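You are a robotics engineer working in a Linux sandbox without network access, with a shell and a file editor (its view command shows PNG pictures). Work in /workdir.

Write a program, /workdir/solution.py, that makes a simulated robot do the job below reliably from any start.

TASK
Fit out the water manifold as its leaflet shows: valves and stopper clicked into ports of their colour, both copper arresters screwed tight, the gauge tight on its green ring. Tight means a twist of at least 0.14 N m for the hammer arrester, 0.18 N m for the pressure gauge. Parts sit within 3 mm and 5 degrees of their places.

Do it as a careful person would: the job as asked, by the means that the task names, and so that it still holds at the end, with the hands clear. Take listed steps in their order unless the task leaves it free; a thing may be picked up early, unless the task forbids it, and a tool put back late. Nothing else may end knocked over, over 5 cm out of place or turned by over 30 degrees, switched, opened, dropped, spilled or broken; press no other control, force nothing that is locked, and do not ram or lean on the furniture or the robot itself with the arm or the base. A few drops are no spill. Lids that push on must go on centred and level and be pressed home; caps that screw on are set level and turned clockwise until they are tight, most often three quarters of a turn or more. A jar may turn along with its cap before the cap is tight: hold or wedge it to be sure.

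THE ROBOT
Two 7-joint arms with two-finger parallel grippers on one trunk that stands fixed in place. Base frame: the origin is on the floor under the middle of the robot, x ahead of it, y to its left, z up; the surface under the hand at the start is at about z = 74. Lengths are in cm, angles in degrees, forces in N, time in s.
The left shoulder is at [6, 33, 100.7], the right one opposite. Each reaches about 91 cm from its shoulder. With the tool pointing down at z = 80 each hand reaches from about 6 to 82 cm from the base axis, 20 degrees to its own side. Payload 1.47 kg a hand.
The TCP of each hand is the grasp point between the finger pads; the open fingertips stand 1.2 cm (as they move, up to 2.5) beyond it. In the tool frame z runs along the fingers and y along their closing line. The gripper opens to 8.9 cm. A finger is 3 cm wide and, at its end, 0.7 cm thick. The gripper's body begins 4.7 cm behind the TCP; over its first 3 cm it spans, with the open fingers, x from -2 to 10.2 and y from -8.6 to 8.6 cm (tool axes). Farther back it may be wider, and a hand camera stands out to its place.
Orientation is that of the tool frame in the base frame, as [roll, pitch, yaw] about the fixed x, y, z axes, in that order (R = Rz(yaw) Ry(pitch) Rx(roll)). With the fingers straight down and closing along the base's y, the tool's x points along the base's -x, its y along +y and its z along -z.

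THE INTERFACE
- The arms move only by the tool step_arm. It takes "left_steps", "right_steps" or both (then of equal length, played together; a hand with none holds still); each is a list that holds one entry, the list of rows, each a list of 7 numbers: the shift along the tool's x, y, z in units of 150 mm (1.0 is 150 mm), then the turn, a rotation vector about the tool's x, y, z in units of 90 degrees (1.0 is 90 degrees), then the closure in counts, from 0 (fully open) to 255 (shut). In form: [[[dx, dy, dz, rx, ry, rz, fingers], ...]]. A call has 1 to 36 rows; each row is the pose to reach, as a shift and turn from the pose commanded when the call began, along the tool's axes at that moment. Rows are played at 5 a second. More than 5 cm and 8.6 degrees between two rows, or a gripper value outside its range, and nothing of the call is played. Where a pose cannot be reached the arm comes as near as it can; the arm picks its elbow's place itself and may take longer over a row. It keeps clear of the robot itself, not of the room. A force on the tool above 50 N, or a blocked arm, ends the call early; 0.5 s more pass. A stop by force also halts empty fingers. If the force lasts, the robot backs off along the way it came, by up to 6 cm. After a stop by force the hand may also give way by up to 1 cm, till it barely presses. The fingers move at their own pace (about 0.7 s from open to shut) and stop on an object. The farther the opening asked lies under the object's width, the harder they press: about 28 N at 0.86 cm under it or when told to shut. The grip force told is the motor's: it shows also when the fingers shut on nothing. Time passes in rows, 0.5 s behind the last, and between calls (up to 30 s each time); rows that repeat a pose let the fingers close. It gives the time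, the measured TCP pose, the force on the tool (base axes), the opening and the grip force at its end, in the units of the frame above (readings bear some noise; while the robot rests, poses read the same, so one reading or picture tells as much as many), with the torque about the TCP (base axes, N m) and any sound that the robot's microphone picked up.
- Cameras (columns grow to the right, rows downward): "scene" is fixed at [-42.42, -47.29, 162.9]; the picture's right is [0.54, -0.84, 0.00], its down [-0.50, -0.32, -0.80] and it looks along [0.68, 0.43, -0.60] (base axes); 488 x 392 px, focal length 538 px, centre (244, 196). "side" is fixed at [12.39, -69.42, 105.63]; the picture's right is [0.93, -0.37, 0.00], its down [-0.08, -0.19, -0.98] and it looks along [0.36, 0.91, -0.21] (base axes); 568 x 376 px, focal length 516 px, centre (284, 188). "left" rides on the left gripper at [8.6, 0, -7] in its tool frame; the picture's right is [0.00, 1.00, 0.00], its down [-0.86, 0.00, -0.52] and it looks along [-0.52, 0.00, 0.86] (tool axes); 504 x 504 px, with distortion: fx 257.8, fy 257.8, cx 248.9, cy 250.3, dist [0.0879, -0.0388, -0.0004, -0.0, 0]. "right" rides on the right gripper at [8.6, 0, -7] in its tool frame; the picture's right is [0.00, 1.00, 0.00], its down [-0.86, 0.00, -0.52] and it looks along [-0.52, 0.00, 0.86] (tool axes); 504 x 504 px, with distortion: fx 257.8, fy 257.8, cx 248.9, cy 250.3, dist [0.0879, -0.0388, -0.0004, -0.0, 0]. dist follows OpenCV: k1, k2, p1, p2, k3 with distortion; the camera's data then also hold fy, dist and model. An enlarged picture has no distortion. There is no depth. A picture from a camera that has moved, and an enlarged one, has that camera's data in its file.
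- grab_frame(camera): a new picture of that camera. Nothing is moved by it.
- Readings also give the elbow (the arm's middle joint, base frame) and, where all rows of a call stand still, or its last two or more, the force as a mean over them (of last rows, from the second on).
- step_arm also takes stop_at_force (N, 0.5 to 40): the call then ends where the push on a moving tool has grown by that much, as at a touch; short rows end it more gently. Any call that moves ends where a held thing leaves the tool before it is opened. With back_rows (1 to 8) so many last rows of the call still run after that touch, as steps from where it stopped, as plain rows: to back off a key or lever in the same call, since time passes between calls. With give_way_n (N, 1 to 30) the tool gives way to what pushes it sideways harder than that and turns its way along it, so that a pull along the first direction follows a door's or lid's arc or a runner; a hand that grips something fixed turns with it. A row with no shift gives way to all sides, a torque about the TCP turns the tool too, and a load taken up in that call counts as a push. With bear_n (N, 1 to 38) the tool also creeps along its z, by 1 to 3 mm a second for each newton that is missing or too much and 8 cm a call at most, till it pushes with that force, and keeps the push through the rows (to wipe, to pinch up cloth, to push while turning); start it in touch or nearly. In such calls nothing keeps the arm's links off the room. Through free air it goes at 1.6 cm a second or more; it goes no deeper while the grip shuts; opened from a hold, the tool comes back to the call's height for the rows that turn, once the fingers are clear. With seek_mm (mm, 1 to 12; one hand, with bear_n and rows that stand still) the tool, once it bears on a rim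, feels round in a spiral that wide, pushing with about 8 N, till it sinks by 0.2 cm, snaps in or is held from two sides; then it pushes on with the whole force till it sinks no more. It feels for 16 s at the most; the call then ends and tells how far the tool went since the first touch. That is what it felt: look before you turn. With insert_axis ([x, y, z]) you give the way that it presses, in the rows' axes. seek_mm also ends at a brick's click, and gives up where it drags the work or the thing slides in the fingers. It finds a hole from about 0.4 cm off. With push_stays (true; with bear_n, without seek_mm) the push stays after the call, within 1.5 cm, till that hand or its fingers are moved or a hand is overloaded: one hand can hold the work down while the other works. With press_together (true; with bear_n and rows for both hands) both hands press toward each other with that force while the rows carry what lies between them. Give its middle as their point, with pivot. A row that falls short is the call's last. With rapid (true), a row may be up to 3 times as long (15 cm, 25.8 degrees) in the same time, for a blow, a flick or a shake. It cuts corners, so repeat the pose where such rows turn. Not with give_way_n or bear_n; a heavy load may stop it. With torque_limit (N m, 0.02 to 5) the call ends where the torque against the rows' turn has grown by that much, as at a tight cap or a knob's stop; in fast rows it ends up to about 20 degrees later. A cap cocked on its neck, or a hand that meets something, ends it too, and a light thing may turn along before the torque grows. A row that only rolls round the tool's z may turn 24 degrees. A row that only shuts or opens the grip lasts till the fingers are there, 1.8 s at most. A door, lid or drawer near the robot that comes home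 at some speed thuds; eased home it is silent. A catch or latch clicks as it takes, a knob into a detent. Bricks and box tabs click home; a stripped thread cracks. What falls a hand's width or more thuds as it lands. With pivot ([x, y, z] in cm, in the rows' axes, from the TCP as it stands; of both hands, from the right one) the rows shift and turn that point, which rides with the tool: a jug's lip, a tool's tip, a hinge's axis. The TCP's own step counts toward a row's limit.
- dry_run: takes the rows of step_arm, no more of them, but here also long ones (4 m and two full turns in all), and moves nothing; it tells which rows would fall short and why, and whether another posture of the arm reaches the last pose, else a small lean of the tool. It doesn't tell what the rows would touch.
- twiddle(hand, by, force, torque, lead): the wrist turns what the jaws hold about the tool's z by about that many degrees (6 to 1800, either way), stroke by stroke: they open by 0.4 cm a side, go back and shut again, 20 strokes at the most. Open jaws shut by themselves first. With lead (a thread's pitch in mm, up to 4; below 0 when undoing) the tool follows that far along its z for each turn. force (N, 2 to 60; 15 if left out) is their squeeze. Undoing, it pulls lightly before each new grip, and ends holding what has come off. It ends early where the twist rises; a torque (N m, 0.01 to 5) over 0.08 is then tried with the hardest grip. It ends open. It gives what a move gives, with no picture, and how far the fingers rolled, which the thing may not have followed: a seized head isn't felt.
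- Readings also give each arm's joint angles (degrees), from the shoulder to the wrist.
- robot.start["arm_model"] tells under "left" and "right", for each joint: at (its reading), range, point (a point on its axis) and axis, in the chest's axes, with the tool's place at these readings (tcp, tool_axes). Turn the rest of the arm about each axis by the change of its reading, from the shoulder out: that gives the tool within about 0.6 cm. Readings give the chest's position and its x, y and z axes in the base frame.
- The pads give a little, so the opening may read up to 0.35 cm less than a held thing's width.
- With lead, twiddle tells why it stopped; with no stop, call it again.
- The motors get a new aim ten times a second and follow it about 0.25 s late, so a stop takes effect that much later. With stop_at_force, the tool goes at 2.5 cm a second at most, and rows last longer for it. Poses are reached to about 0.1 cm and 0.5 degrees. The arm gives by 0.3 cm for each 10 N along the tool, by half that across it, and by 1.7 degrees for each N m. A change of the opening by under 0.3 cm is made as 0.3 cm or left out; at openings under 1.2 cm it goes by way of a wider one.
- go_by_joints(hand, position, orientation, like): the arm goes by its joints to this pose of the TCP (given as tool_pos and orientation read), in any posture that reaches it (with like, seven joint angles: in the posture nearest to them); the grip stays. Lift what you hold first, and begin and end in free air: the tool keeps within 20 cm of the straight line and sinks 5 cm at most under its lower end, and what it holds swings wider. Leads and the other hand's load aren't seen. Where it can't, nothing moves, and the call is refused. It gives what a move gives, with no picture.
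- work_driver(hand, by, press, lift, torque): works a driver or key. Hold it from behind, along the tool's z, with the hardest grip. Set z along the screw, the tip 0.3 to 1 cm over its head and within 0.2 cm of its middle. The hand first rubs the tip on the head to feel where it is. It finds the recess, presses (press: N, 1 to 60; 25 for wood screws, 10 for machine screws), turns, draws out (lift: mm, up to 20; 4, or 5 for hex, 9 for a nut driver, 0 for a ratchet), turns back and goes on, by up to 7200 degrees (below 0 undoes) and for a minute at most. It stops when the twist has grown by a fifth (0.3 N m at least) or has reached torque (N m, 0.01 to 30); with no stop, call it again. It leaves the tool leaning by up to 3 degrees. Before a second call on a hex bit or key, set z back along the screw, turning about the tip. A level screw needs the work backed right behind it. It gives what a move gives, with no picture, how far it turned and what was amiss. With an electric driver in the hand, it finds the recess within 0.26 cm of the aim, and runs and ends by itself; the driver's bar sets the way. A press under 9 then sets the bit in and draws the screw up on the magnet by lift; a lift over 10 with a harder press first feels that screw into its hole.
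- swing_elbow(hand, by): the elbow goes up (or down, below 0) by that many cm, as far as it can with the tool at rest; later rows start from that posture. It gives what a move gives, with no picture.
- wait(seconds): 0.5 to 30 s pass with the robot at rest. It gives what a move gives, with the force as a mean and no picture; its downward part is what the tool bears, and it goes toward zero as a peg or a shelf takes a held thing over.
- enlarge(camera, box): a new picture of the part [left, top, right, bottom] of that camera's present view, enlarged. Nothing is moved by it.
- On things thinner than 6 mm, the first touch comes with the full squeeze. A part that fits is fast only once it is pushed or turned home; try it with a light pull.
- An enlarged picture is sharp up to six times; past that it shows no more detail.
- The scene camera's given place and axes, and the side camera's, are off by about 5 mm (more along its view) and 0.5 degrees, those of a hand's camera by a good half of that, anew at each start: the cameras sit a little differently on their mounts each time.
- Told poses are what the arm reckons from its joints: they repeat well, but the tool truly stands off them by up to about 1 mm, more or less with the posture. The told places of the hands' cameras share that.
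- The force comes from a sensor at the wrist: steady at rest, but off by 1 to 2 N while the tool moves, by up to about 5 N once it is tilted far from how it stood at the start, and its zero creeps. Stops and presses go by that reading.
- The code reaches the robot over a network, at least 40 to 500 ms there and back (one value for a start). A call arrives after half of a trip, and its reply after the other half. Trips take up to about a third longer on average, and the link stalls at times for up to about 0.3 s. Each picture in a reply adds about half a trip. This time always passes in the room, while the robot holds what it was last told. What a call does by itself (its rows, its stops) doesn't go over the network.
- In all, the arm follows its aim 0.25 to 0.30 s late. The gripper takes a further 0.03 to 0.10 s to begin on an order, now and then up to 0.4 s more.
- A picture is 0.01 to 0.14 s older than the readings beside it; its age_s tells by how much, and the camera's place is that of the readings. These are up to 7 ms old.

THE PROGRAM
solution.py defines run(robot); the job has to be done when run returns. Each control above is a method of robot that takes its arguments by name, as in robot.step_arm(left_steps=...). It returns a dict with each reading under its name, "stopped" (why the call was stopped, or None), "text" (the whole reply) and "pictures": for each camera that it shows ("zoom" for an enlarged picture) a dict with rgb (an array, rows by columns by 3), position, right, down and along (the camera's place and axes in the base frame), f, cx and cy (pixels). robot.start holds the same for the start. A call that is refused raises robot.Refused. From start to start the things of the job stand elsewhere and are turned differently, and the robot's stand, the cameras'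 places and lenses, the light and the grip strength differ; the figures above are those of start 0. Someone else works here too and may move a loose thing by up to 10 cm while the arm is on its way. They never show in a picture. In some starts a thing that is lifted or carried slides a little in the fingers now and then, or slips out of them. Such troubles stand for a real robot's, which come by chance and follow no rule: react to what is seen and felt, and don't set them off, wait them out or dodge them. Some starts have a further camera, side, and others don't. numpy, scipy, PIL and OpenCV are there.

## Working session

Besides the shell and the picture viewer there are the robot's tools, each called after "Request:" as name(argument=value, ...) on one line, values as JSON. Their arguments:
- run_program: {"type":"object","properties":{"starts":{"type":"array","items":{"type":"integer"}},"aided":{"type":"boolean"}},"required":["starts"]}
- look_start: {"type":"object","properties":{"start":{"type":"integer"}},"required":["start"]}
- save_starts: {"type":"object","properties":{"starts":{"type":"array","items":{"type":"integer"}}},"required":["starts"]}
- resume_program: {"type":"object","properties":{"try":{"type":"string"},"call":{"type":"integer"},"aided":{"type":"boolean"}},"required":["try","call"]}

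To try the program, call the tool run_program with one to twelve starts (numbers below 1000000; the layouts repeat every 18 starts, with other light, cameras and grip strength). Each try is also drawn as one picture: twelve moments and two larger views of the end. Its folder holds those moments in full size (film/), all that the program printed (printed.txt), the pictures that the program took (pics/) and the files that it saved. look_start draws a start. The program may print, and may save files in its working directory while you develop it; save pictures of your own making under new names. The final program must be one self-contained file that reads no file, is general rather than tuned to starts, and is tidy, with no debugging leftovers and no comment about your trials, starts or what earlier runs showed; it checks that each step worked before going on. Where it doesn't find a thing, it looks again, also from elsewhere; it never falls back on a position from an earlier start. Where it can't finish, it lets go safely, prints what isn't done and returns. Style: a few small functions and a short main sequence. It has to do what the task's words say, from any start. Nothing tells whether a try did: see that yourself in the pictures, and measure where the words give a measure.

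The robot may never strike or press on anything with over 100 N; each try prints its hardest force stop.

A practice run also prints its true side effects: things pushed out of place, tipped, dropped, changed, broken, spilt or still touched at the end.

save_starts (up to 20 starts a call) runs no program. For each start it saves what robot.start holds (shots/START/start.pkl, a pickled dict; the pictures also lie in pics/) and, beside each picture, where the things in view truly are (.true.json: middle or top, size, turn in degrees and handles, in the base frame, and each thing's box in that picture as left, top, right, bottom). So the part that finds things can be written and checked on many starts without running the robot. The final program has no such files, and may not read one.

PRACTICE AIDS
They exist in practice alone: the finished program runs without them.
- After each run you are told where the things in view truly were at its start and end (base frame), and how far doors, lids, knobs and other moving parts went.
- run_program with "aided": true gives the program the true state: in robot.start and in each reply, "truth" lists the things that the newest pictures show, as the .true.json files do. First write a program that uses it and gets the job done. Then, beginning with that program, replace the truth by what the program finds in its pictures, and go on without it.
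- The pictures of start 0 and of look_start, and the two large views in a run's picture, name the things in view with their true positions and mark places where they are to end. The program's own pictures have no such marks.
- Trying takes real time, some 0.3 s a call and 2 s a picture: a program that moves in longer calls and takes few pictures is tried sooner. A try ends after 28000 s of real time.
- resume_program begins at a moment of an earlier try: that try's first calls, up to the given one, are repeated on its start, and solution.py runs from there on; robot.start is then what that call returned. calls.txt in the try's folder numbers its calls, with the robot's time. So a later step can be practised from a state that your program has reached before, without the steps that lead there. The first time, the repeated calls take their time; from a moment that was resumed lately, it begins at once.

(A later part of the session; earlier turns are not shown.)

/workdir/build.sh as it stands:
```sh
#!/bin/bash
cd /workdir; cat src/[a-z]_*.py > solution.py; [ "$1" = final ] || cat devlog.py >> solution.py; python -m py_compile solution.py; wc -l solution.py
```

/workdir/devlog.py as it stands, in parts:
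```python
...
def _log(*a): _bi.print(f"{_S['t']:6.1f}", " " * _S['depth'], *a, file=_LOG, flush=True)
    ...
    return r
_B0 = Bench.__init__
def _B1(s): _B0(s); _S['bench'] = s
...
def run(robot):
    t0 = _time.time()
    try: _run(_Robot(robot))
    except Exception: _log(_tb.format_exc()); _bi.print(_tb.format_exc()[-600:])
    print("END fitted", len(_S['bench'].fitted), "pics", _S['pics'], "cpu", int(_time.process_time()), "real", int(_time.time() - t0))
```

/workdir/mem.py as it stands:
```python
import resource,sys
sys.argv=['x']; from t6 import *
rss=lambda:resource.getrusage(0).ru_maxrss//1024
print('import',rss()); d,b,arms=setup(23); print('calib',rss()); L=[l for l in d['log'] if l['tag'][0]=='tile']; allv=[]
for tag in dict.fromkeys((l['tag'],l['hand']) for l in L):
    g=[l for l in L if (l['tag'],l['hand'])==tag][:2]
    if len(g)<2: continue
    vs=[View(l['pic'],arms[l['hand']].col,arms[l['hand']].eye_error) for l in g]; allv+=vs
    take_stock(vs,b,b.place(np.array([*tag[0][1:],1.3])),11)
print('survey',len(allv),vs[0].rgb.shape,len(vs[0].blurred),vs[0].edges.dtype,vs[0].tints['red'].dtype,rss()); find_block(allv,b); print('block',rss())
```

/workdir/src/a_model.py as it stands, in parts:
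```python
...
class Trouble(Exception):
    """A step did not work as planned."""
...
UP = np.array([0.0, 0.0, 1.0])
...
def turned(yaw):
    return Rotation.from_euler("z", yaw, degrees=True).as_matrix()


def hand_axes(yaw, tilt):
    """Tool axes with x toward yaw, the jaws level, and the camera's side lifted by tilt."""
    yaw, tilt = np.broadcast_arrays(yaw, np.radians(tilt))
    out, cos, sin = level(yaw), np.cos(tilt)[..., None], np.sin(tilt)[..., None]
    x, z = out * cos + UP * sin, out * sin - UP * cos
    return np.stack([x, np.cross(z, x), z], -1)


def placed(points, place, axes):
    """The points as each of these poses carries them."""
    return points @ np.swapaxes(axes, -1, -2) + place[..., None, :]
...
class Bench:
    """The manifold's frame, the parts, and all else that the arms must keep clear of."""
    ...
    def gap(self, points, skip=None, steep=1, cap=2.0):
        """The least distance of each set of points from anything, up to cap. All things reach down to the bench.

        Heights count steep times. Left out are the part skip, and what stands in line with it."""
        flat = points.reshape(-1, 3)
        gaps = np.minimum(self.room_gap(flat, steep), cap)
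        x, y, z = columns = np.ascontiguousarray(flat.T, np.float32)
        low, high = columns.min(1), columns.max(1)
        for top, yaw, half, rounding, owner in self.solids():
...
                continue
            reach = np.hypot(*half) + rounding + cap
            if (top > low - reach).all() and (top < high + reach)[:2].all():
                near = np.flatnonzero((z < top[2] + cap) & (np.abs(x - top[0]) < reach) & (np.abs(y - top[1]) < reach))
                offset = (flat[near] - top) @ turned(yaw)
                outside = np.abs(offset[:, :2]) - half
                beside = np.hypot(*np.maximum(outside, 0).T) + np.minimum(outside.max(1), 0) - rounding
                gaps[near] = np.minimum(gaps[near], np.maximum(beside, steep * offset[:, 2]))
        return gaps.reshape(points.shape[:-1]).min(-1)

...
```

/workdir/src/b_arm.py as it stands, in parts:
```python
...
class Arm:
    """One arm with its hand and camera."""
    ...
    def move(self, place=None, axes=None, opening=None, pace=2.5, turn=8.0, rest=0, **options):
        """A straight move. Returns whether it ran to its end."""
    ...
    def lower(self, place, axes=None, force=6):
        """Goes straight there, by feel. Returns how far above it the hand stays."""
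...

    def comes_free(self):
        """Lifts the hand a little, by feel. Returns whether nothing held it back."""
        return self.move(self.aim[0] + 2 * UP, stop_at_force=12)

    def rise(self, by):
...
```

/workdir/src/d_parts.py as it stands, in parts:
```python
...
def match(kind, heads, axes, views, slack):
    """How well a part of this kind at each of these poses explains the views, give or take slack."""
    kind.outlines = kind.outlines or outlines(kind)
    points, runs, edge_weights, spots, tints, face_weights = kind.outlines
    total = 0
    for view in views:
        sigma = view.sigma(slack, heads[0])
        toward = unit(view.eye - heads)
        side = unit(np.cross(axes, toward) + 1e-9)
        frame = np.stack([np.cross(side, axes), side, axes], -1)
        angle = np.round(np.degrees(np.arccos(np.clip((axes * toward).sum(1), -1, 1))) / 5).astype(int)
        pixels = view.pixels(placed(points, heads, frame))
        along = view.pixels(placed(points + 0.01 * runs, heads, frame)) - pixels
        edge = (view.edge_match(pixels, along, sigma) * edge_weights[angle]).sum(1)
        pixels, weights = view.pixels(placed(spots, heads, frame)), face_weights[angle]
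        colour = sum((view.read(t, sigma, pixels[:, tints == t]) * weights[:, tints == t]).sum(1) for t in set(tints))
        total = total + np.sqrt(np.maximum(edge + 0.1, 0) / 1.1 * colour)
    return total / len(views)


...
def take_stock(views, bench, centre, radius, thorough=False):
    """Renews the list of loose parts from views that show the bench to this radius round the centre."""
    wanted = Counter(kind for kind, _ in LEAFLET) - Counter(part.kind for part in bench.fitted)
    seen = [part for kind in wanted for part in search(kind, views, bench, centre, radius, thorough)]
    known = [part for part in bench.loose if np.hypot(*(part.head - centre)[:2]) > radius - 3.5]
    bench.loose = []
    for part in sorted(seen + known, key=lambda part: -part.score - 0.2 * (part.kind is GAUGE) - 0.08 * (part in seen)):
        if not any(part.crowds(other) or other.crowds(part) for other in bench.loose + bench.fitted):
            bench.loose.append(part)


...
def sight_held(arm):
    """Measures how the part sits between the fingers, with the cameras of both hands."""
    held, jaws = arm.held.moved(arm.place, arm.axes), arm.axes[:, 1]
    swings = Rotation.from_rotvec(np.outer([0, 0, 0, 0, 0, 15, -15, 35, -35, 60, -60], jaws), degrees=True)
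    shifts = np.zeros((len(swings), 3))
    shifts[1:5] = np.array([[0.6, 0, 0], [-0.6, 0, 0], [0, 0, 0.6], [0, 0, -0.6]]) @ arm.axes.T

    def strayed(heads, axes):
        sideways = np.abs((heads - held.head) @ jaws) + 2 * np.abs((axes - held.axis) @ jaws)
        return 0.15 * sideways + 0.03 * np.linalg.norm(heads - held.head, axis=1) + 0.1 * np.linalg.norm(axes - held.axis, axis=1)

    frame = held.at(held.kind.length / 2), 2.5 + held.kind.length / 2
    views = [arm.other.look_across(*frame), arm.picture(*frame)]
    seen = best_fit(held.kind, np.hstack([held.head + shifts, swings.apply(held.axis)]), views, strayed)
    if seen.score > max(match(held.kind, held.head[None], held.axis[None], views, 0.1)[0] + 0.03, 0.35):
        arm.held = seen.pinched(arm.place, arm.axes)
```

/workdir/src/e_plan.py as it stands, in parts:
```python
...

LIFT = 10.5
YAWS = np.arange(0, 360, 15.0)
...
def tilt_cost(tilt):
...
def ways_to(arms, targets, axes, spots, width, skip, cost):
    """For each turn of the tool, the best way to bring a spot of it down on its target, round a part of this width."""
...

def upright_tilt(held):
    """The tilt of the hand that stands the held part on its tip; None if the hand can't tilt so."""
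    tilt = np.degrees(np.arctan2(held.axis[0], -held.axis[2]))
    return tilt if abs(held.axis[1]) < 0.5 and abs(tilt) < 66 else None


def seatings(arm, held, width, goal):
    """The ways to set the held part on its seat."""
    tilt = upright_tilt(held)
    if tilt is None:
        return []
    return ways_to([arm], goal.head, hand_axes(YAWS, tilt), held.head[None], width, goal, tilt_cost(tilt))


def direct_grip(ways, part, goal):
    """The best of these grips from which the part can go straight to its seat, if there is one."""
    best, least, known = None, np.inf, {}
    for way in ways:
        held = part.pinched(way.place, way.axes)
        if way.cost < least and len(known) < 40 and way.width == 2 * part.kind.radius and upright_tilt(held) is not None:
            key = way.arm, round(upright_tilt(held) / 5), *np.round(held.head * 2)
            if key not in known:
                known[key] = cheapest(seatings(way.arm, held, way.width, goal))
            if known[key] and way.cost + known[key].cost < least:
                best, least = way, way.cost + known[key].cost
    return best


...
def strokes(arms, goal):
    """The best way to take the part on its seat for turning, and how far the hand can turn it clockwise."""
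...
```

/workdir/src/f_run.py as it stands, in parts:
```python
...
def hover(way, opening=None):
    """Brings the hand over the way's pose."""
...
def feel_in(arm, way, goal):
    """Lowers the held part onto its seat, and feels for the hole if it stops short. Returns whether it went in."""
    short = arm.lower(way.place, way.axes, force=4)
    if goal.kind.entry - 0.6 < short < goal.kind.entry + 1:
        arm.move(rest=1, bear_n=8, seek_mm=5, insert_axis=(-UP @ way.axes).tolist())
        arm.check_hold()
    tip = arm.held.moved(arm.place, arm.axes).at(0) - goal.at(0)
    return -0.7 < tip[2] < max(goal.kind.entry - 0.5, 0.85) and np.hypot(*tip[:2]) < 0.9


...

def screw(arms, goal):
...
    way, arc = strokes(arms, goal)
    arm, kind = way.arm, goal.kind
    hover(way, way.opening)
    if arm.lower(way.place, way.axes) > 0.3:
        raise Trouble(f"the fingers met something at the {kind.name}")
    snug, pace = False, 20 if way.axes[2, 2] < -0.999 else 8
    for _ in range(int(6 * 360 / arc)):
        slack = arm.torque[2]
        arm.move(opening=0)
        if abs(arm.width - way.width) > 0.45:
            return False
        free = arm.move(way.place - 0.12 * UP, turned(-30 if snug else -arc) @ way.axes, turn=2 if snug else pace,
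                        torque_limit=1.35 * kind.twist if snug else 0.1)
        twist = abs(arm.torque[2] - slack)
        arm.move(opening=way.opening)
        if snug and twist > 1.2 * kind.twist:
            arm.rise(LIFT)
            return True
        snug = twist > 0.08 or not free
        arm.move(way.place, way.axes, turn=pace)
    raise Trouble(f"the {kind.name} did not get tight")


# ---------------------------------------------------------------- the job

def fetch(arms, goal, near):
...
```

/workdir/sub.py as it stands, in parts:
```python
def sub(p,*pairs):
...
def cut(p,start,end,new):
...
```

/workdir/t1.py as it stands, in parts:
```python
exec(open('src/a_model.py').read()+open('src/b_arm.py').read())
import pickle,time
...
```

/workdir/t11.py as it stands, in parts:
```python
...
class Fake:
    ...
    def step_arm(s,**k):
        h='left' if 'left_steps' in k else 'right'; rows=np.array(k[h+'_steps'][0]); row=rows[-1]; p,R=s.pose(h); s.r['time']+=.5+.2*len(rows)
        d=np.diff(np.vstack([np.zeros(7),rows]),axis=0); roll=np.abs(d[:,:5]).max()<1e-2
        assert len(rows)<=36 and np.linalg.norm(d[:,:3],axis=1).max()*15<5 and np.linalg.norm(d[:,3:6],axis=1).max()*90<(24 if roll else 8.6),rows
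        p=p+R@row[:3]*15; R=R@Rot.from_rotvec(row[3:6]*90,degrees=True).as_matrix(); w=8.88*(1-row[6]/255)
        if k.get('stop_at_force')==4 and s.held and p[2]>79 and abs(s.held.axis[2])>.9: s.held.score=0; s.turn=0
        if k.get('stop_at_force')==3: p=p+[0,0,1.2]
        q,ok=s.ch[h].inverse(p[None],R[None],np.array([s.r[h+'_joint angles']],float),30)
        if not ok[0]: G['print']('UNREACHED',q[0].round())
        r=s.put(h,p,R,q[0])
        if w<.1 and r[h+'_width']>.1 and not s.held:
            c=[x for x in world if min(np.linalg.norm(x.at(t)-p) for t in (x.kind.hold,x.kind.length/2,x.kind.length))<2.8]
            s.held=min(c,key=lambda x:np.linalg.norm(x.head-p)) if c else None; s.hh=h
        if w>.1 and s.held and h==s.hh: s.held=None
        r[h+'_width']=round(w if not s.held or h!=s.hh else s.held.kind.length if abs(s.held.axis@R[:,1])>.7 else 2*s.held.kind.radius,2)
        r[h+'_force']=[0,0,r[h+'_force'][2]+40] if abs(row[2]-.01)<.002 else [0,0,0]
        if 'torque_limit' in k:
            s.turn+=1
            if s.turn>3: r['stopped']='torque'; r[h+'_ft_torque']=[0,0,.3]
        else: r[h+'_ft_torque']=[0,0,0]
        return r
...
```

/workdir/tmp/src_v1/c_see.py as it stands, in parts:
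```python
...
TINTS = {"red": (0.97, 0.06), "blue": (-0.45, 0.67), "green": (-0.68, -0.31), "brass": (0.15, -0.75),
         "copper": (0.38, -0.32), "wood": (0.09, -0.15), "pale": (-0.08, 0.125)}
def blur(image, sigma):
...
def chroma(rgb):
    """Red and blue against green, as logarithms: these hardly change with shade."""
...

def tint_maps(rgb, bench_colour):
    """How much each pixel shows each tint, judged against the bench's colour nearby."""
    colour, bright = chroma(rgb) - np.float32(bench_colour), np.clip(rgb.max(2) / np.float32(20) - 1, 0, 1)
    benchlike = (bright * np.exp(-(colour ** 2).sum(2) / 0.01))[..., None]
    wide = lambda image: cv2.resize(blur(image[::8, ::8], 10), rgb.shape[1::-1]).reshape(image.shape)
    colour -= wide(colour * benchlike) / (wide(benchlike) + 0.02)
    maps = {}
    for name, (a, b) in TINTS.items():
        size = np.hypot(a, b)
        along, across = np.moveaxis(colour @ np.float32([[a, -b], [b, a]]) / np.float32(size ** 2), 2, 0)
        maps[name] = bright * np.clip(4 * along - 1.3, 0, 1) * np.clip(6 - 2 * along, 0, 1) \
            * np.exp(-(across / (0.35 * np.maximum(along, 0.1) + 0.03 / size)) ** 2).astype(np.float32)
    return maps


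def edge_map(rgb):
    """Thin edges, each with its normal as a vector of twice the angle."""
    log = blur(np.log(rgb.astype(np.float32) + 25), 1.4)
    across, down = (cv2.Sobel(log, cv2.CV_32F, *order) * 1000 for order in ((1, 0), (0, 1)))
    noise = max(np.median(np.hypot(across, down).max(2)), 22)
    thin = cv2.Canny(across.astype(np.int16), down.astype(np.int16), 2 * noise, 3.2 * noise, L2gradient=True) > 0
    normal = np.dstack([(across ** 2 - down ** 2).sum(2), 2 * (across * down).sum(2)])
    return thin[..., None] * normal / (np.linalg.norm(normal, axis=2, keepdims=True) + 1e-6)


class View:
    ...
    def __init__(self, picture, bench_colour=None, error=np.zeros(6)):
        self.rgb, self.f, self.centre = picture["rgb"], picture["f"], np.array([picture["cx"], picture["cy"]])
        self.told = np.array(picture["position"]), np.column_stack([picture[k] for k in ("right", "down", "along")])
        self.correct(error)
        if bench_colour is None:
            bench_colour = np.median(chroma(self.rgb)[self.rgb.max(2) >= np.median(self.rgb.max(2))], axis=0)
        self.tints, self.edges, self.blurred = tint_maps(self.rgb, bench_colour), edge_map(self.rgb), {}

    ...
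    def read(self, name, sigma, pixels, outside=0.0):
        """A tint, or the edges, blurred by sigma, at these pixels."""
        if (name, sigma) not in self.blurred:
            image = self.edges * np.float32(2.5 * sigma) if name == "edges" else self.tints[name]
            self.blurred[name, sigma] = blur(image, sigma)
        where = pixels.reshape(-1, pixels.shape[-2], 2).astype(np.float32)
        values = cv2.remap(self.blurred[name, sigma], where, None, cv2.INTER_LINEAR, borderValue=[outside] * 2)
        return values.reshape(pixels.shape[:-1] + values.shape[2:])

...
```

View /workdir/tmp/m.png

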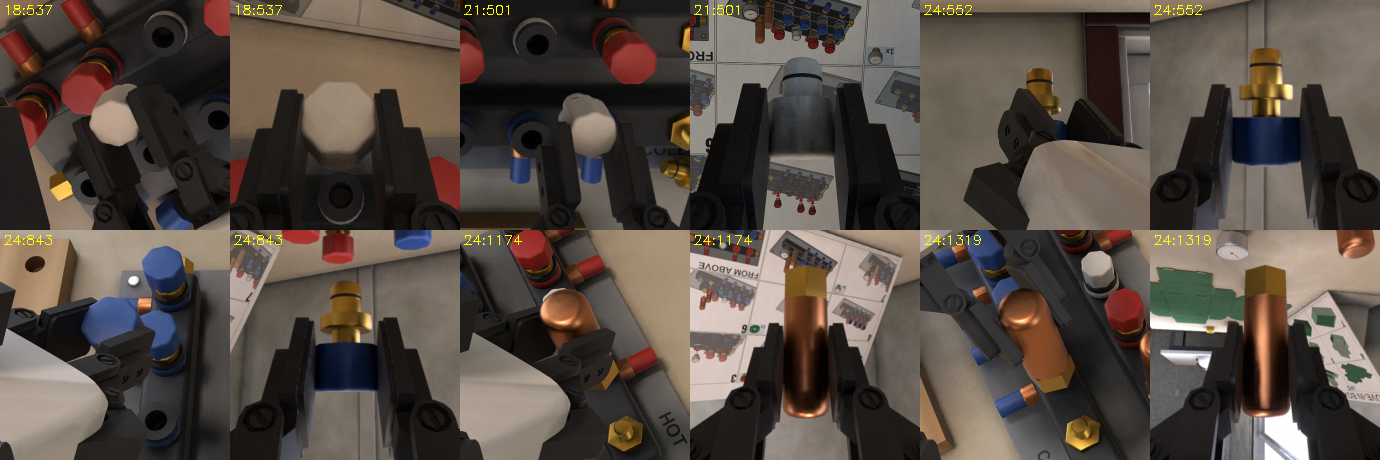

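```bash
cd /workdir; cp -r src tmp/src_v2; python - <<'E'
from sub import *
sub('src/a_model.py',
('''Heights count steep times. Left out are the part skip, and what stands in line with it."""''','''Heights count steep times, and the part skip is left out."""'''),
('''            if skip and (owner is skip or max(half) < 0.2 and np.hypot(*(top - skip.head)[:2]) < 0.35):
                continue
            reach = np.hypot(*half) + rounding + cap
            if (top > low - reach).all() and (top < high + reach)[:2].all():
''','''            reach = np.hypot(*half) + rounding + cap
            if (top > low - reach).all() and (top < high + reach)[:2].all() and not (skip and owner is skip):
'''))
sub('src/b_arm.py',
('''    def comes_free(self):''','''    def tighten(self, twist, slack):
        """Turns the hand clockwise degree by degree, up to this twist over slack. Returns the most that it held at rest."""
        most = 0
        for _ in range(14):
            self.move(axes=turned(-1) @ self.aim[1])
            most = max(most, self.torque[2] - slack)
            if most > twist:
                break
        return most

    def comes_free(self):'''))
cut('src/c_see.py','def tint_maps(','def edge_map','''def balanced(rgb, bench_colour):
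    """Each pixel's colour against that of the bench nearby, and whether it is bright enough to tell."""
    colour, bright = chroma(rgb) - np.float32(bench_colour), np.clip(rgb.max(2) / np.float32(20) - 1, 0, 1)
    benchlike = (bright * np.exp(-(colour ** 2).sum(2) / 0.01))[..., None]
    wide = lambda image: cv2.resize(blur(image[::8, ::8], 10), rgb.shape[1::-1]).reshape(image.shape)
    return colour - wide(colour * benchlike) / (wide(benchlike) + 0.02), bright


def tint_map(tint, colour, bright):
    """How much each pixel shows this tint."""
    a, b = TINTS[tint]
    size = float(np.hypot(a, b))
    along, across = np.moveaxis(colour @ np.float32([[a, -b], [b, a]]) / size ** 2, 2, 0)
    strength = np.clip(4 * along - 1.3, 0, 1) * np.clip(6 - 2 * along, 0, 1)
    return bright * strength * np.exp(-(across / (0.35 * np.maximum(along, 0.1) + 0.03 / size)) ** 2)


''')
sub('src/c_see.py',
("self.tints, self.edges, self.blurred = tint_maps(","self.colours, self.edges, self.blurred = balanced("),
("else self.tints[name]","else tint_map(name, *self.colours)"),
('''        for view in views:
            pixels = view.pixels(placed(points, poses[:, :3], axes))''','''        for view in sorted(views, key=lambda view: np.linalg.norm(view.eye - place))[:8]:
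            pixels = view.pixels(placed(points, poses[:, :3], axes))'''))
sub('src/d_parts.py',("views, 0.1)[0] + 0.03, 0.35)","views, 0.1)[0] + 0.09, 0.35)"),
('''    known = [part for part in bench.loose''','''    for view in views:
        view.blurred.clear()
    known = [part for part in bench.loose'''))
sub('src/e_plan.py',
("LIFT = 10.5","LIFT, PROUD = 10.5, 0.5"),
('''def upright_tilt(held):
    """The tilt of the hand that stands the held part on its tip; None if the hand can't tilt so."""''','''def upright_tilt(held, limit=63):
    """The tilt of the hand that stands the held part on its tip; None if that is over the limit."""'''),
("abs(tilt) < 66","abs(tilt) < limit"),
('''def seatings(arm, held, width, goal):
    """The ways to set the held part on its seat."""
    tilt = upright_tilt(held)''','''def seatings(arm, held, width, goal, skip=None):
    """The ways to set the held part on its seat, where it stands proud until it is made fast."""
    tilt = upright_tilt(held, 72)'''),
("ways_to([arm], goal.head, hand_axes(YAWS, tilt), held.head[None], width, goal, tilt_cost(tilt))","ways_to([arm], goal.head + PROUD * UP, hand_axes(YAWS, tilt), held.head[None], width, skip, tilt_cost(tilt))"),
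("seatings(way.arm, held, way.width, goal)","seatings(way.arm, held, way.width, goal, part)"))
sub('src/f_run.py',("short = arm.lower(way.place, way.axes, force=4)\n    if goal","short = arm.lower(way.place - PROUD * UP, way.axes, force=4)\n    if goal"))
cut('src/f_run.py','def screw(','# ---------------------------------------------------------------- the job','''def screw(arms, goal):
    """Turns the part clockwise, stroke by stroke, until it is tight. Returns False if it isn't there."""
    way, arc = strokes(arms, goal)
    arm, kind = way.arm, goal.kind
    hover(way, way.opening)
    if arm.lower(way.place, way.axes) > 0.3:
        raise Trouble(f"the fingers met something at the {kind.name}")
    snug, pace = False, 20 if way.axes[2, 2] < -0.999 else 8
    for _ in range(int(6 * 360 / arc)):
        slack = arm.torque[2]
        arm.move(opening=0)
        if abs(arm.width - way.width) > 0.45:
            return False
        if snug:
            twist = arm.tighten(1.4 * kind.twist, slack)
            snug = twist > 0.08
        else:
            twist, snug = 0, not arm.move(way.place - 0.12 * UP, turned(-arc) @ way.axes, turn=pace, torque_limit=0.1)
        arm.move(opening=way.opening)
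        if twist > 1.15 * kind.twist:
            arm.rise(LIFT)
            return True
        arm.move(way.place, way.axes, turn=pace)
    raise Trouble(f"the {kind.name} did not get tight")


''')
sub('devlog.py',('''"real", int(_time.time() - t0))''','''"real", int(_time.time() - t0), "MB", __import__("resource").getrusage(0).ru_maxrss // 1024)'''),
('''_B0 = Bench.__init__''','''_T0 = Arm.tighten
def _T1(s, *a):
    r = _T0(s, *a); _log("TIGHTEN", round(float(r), 2)); return r
Arm.tighten = _T1
_B0 = Bench.__init__'''))
sub('t11.py',("if s.turn>3: r['stopped']='torque'; r[h+'_ft_torque']=[0,0,.3]\n        else: r[h+'_ft_torque']=[0,0,0]","if s.turn>3: r['stopped']='torque'\n        r[h+'_ft_torque']=[0,0,.3*(abs(np.linalg.norm(row[3:6])*90-1)<.01)]"))
E
sed -i "s/,vs\[0\].tints\['red'\].dtype//" mem.py; python mem.py; ./build.sh; for n in 18 19 23 25; do python t11.py $n; grep -c " lay_down" tmp/f$n/log.txt; grep -E " pick .*stopper" tmp/f$n/log.txt | sed -E 's/ +/ /g' | cut -c1-80; done
```

```text
import 93
calib 229
survey 24 (504, 504, 3) 0 float32 321
block 346
1407 solution.py
119 red valve, attempt 1: there is no way to grip the red valve
161 red valve, attempt 1: there is no way to grip the red valve
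163 red valve, attempt 2: there is no way to grip the red valve
678 END fitted 12 pics 75 cpu 71 real 59 MB 217
3
 231.5 pick <left c106 [-0.8 31.26 3.01] yaw160 tilt45 w2.4/3.8 q[-1, 36, 0, 85,
714 END fitted 12 pics 75 cpu 38 real 29 MB 213
5
 256.2 pick <left c46 [-4.47 31.12 3.38] yaw-19 tilt-40 w2.4/3.8 q[-2, 35, 0, 85
654 END fitted 12 pics 73 cpu 43 real 34 MB 212
3
 263.3 pick <left c114 [-22.41 -5.14 3.2 ] yaw-171 tilt50 w2.4/3.2 q[26, 31, 0, 
690 END fitted 12 pics 74 cpu 36 real 28 MB 238
4
 249.4 pick <left c77 [-18.22 -22.94 3.64] yaw159 tilt-40 w2.4/3.8 q[65, 9, 0, 1
```

```bash
cd /workdir; ls; wc -l src/*.py devlog.py; cat build.sh; cat src/a_model.py
```

```text
__pycache__
build.sh
d1.py
data.pkl
data.py
dev.py
devlog.py
e1.py
e2.py
fake.py
held.py
hp.py
lg.sh
lib0.py
lst.py
mem.py
mont.py
pics
pp.py
presses.py
runs
scr.py
seeks.py
shots
solution.py
src
start0
sub.py
t1.py
t10.py
t11.py
t12.py
t13.py
t14.py
t2.py
t3.py
t4.py
t5.py
t6.py
t7.py
t8.py
t9.py
tmp
  254 src/a_model.py
  280 src/b_arm.py
  187 src/c_see.py
  156 src/d_parts.py
  144 src/e_plan.py
  307 src/f_run.py
   79 devlog.py
 1407 total
#!/bin/bash
cd /workdir; cat src/[a-z]_*.py > solution.py; [ "$1" = final ] || cat devlog.py >> solution.py; python -m py_compile solution.py; wc -l solution.py
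"""Fits out the water manifold in the order of its leaflet.

Lengths are in cm and angles in degrees. Places on the bench are given in the manifold's own frame: its
origin lies under the middle of the plate, x runs from the cold bar to the hot one, and z is up.
"""
from collections import Counter, namedtuple
from contextlib import suppress
from dataclasses import dataclass
from itertools import product

import cv2
import numpy as np
from scipy.optimize import least_squares
from scipy.spatial.transform import Rotation


class Trouble(Exception):
    """A step did not work as planned."""


class Defeat(Exception):
    """The job can't be finished."""


# ---------------------------------------------------------------- geometry

UP = np.array([0.0, 0.0, 1.0])


def unit(v):
    return v / np.linalg.norm(v, axis=-1, keepdims=True)


def level(yaw):
    """The level direction at this bearing."""
    yaw = np.radians(yaw)
    return np.stack([np.cos(yaw), np.sin(yaw), 0 * yaw], -1)


def bearing(v):
    return np.degrees(np.arctan2(v[..., 1], v[..., 0]))


def turned(yaw):
    return Rotation.from_euler("z", yaw, degrees=True).as_matrix()


def hand_axes(yaw, tilt):
    """Tool axes with x toward yaw, the jaws level, and the camera's side lifted by tilt."""
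    yaw, tilt = np.broadcast_arrays(yaw, np.radians(tilt))
    out, cos, sin = level(yaw), np.cos(tilt)[..., None], np.sin(tilt)[..., None]
    x, z = out * cos + UP * sin, out * sin - UP * cos
    return np.stack([x, np.cross(z, x), z], -1)


def placed(points, place, axes):
    """The points as each of these poses carries them."""
    return points @ np.swapaxes(axes, -1, -2) + place[..., None, :]


def grid(*ranges):
    return np.stack(np.meshgrid(*ranges, indexing="ij"), -1).reshape(-1, len(ranges)).astype(float)


def box_points(x, y, z, step):
    """Points on the faces of a box with these spans."""
    points = grid(*(np.linspace(a, b, int(np.ceil((b - a) / step)) + 1) for a, b in (x, y, z)))
    return points[((points == points.min(0)) | (points == points.max(0))).any(1)]


def circle(radius, height, count):
    """Points round the z axis, and the way that the circle runs at each."""
    yaw = (np.arange(count) + 0.5) * 360 / count
    return radius * level(yaw) + height * UP, level(yaw + 90)


# ---------------------------------------------------------------- the hand

OPEN, FINGERTIP, PAD_HALF, LIMB_RADIUS = 8.88, 2.45, 1.55, 6.0
GIVE = np.array([0.014, 0.014, 0])  # cm for each N of side force
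FINGER = np.vstack([box_points((-PAD_HALF, PAD_HALF), (0, 0.7), (-1.6, FINGERTIP), 0.7),
                    box_points((-0.8, 0.8), (1.35, 1.35), (-1.6, 1.35), 0.8)])
KNUCKLE = np.array([[x, y, z] for x in (-1.8, 0, 1.8) for y, z in ((1.6, -2.3), (3.3, -4), (4.9, -5))])
PALM_AND_CAMERA = np.vstack([box_points((-2.4, 2.4), (-5.2, 5.2), (-4.7, -4.7), 2),
                             box_points((-3.8, 3.8), (-5.2, 5.2), (-15, -8.5), 3.5),
                             box_points((-5.5, -5.5), (-3, 3), (-12, -8.4), 2),
                             box_points((8, 10.8), (-1.3, 1.3), (-9.8, -6.5), 1.7),
                             box_points((5, 7), (-1.3, 1.3), (-11, -11), 2)])


def retraction(opening):
    """How far the fingertips draw back as the jaws open."""
    return np.interp(opening, [4, 5, 7, 8.9], [0, 0.12, 0.5, 1.2])


def hand_points(opening):
    """Points on the fingers, and on the rest of the hand, in the tool frame."""
    shift, mirror = [0, opening / 2, -retraction(opening)], [1, -1, 1]
    finger, knuckle = FINGER + shift, np.minimum(KNUCKLE + shift, 8.6)
    return np.vstack([finger, finger * mirror]), np.vstack([knuckle, knuckle * mirror, PALM_AND_CAMERA])


# ---------------------------------------------------------------- the parts

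@dataclass(eq=False)
class Kind:
    """A sort of part, as a stack of cylinders (radius, top, tint) from its tip up. The last one is its head."""
    name: str
    stack: list
    hold: float  # how far from its tip it is gripped
    entry: float  # how far its tip goes from the first touch to its seat
    twist: float = 0.0  # N m, at which it counts as tight
    bore: float = 0.0
    lean: float = 90.0  # the tilt at which it lies when it has tipped onto its stem
    outlines: tuple = None

    def __post_init__(self):
        self.radius, self.length, self.tint = self.stack[-1]
        lows = [0] + [top for _, top, _ in self.stack]
        self.cylinders = [(radius, low, top, tint) for low, (radius, top, tint) in zip(lows, self.stack)]
        self.middle = (lows[-2] + self.length) / 2


def stem(tint):
    return [(0.7, 0.62, tint), (0.73, 0.82, None), (0.7, 1.58, tint)]


RED, BLUE = (Kind(f"{tint} valve", stem("brass") + [(1.12, 2.15, "brass"), (0.55, 2.88, "brass"), (1.4, 4.67, tint)],
                  hold=3.85, entry=1.6, lean=78) for tint in ("red", "blue"))
STOPPER = Kind("stopper", stem("pale") + [(1.22, 3.4, "pale")], hold=2.9, entry=1.6)
RING = Kind("ring", [(1.33, 0.8, "green")], hold=0.4, entry=1.55, bore=0.64)
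ARRESTER = Kind("arrester", [(1.28, 1.75, "brass"), (1.24, 7.8, "copper")], hold=5.3, entry=1.55, twist=0.14)
GAUGE = Kind("gauge", [(1.25, 1.25, "brass"), (0.6, 2.35, "brass"), (2.17, 4.4, "pale")], hold=3.4, entry=0.75, twist=0.18)

HINT, SURE = 0.48, 0.58


@dataclass(eq=False)
class Part:
    """A part somewhere: the middle of its head, its axis from tip to head, and how well pictures bear it out."""
    kind: Kind
    head: np.ndarray
    axis: np.ndarray
    score: float = 1.0

    def at(self, height):
        """The point of its axis that far from the tip."""
        return self.head + np.multiply.outer(np.subtract(height, self.kind.middle), self.axis)

    def moved(self, place, axes):
        return Part(self.kind, place + axes @ self.head, axes @ self.axis)

    def pinched(self, place, axes):
        """The part in the frame of a tool at that pose, as the jaws centre it."""
        head, axis, flat = (self.head - place) @ axes, self.axis @ axes, [1, 0, 1]
        return Part(self.kind, head * flat, unit(axis * flat)) if abs(axis[1]) < 0.5 else Part(self.kind, head, axis)

    def hull(self):
        """Points round its ends and its middle."""
        corners = grid((-1, 1), (-1, 1), (-1, 1)) * self.kind.radius
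        around = corners - np.outer(corners @ self.axis, self.axis)
        return np.vstack([point + around for point in self.at(np.linspace(0, self.kind.length, 3))])

    def crowds(self, other):
        """Whether the other part's head would be partly inside this part."""
        offset = other.head - self.at(0)
        height, radial = offset @ self.axis, np.linalg.norm(np.cross(offset, self.axis))
        distance = min(max(radial - radius, low - height, height - top) for radius, low, top, _ in self.kind.cylinders)
        return distance < 0.65 * min(other.kind.radius, other.kind.length - other.kind.middle)

    def solids(self):
        upright, lying = abs(self.axis[2]), np.hypot(*self.axis[:2])
        for radius, low, top, _ in self.kind.cylinders:
            half = (top - low) / 2
            yield Solid(self.at(low + half) + (half * upright + radius * lying) * UP, bearing(self.axis),
                        (half * lying, radius * (1 - upright)), radius * upright, self)


# ---------------------------------------------------------------- the bench

Solid = namedtuple("Solid", "top yaw half rounding owner", defaults=[None])
BENCH_Z = 74.0
FRONT_X, WALL_Y = -28.0, 39.7
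LEAFLET_X, LEAFLET_LEAN, LEAFLET_TOP = 9.5, 0.7, 26.5
BLOCK_HALF, BLOCK_TOP = (5.0, 11.2), 2.1
COLD, HOT, PORT_YS = -3.4, 3.4, (-2.25, 2.95, 8.15, 13.35)
PORT_RADIUS, BORE_RADIUS, PORT_TOP = 1.36, 0.72, 5.6
PORTS = grid((COLD, HOT), PORT_YS, [4.0])
STUDS = np.array([[COLD, -13.35, 4.6], [HOT, -8.05, 4.6], [COLD, -8.05, 4.6]])
PIPES = {"blue": grid([-7.3], PORT_YS, [2.4]), "red": grid([7.3], np.delete(PORT_YS, 1), [2.4])}
FIXTURES = ([((0, 0, 0.8), (8.4, 17.8), 0), ((COLD, -0.05, 4), (1.6, 15.55), 0), ((HOT, 2.6, 4), (1.6, 12.9), 0)]
            + [(screw, (0, 0), 0.5) for screw in grid((-7.3, 7.3), (-16.7, 16.7), [1.15])]
            + [((x, 16.5, 3.5), (1.15, 1), 0) for x in (COLD, HOT)]
            + [((0.92 * x, y, 3.15), (1.75, 0.75), 0) for pipes in PIPES.values() for x, y, _ in pipes]
            + [((x, y, PORT_TOP), (0, 0), 1.4) for x, y, _ in PORTS]
            + [((x, y, z + up), (0, 0), radius) for x, y, z in STUDS for up, radius in ((0, 1.35), (1.55, 0.55))])
LEAFLET = ([(RED, port) for port in PORTS[[7, 6, 4]]] + [(STOPPER, PORTS[5])] + [(BLUE, port) for port in PORTS[3::-1]]
           + [(RING, STUDS[0]), (ARRESTER, STUDS[1]), (ARRESTER, STUDS[2]), (GAUGE, STUDS[0] + RING.length * UP)])


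class Bench:
    """The manifold's frame, the parts, and all else that the arms must keep clear of."""

    def __init__(self):
        self.origin, self.yaw, self.block, self.columns = None, 0.0, [], []
        self.loose, self.fitted, self.failures = [], [], []

    def place(self, local):
        return self.origin + local @ turned(self.yaw).T

    def local(self, points):
        return (points - self.origin) @ turned(self.yaw)

    def parts(self):
        """The parts whose places are certain."""
        return [part for part in self.loose if part.score > SURE] + self.fitted

    def missing(self):
        """The kinds of which not all parts are accounted for."""
        return Counter(kind for kind, _ in LEAFLET) - Counter(part.kind for part in self.parts())

    def solids(self):
        tops = self.place(np.array([top for top, _, _ in FIXTURES]))
        fixtures = [Solid(top, self.yaw, half, rounding) for top, (_, half, rounding) in zip(tops, FIXTURES)]
        return fixtures + self.block + self.columns + [solid for part in self.parts() for solid in part.solids()]

    def room_gap(self, points, steep=1):
        """Each point's distance from the bench top, the wall and the leaflet."""
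        x, y, z = np.moveaxis(self.local(points), -1, 0)
        leaflet = np.maximum((LEAFLET_X + LEAFLET_LEAN * z - x) / np.hypot(1, LEAFLET_LEAN), z - LEAFLET_TOP)
        return np.minimum(np.minimum(steep * z, WALL_Y - y), leaflet)

    def gap(self, points, skip=None, steep=1, cap=2.0):
        """The least distance of each set of points from anything, up to cap. All things reach down to the bench.

        Heights count steep times, and the part skip is left out."""
        flat = points.reshape(-1, 3)
        gaps = np.minimum(self.room_gap(flat, steep), cap)
        x, y, z = columns = np.ascontiguousarray(flat.T, np.float32)
        low, high = columns.min(1), columns.max(1)
        for top, yaw, half, rounding, owner in self.solids():
            reach = np.hypot(*half) + rounding + cap
            if (top > low - reach).all() and (top < high + reach)[:2].all() and not (skip and owner is skip):
                near = np.flatnonzero((z < top[2] + cap) & (np.abs(x - top[0]) < reach) & (np.abs(y - top[1]) < reach))
                offset = (flat[near] - top) @ turned(yaw)
                outside = np.abs(offset[:, :2]) - half
                beside = np.hypot(*np.maximum(outside, 0).T) + np.minimum(outside.max(1), 0) - rounding
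                gaps[near] = np.minimum(gaps[near], np.maximum(beside, steep * offset[:, 2]))
        return gaps.reshape(points.shape[:-1]).min(-1)

    def hand_gap(self, place, axes, opening, skip=None):
        """The room round the hand at each pose; its body is given more than its fingers."""
        fingers, body = (placed(points, place, axes) for points in hand_points(opening))
        return np.minimum(self.gap(fingers, skip, steep=3, cap=0.8), self.gap(body, skip, cap=1.2) - 0.4)
```

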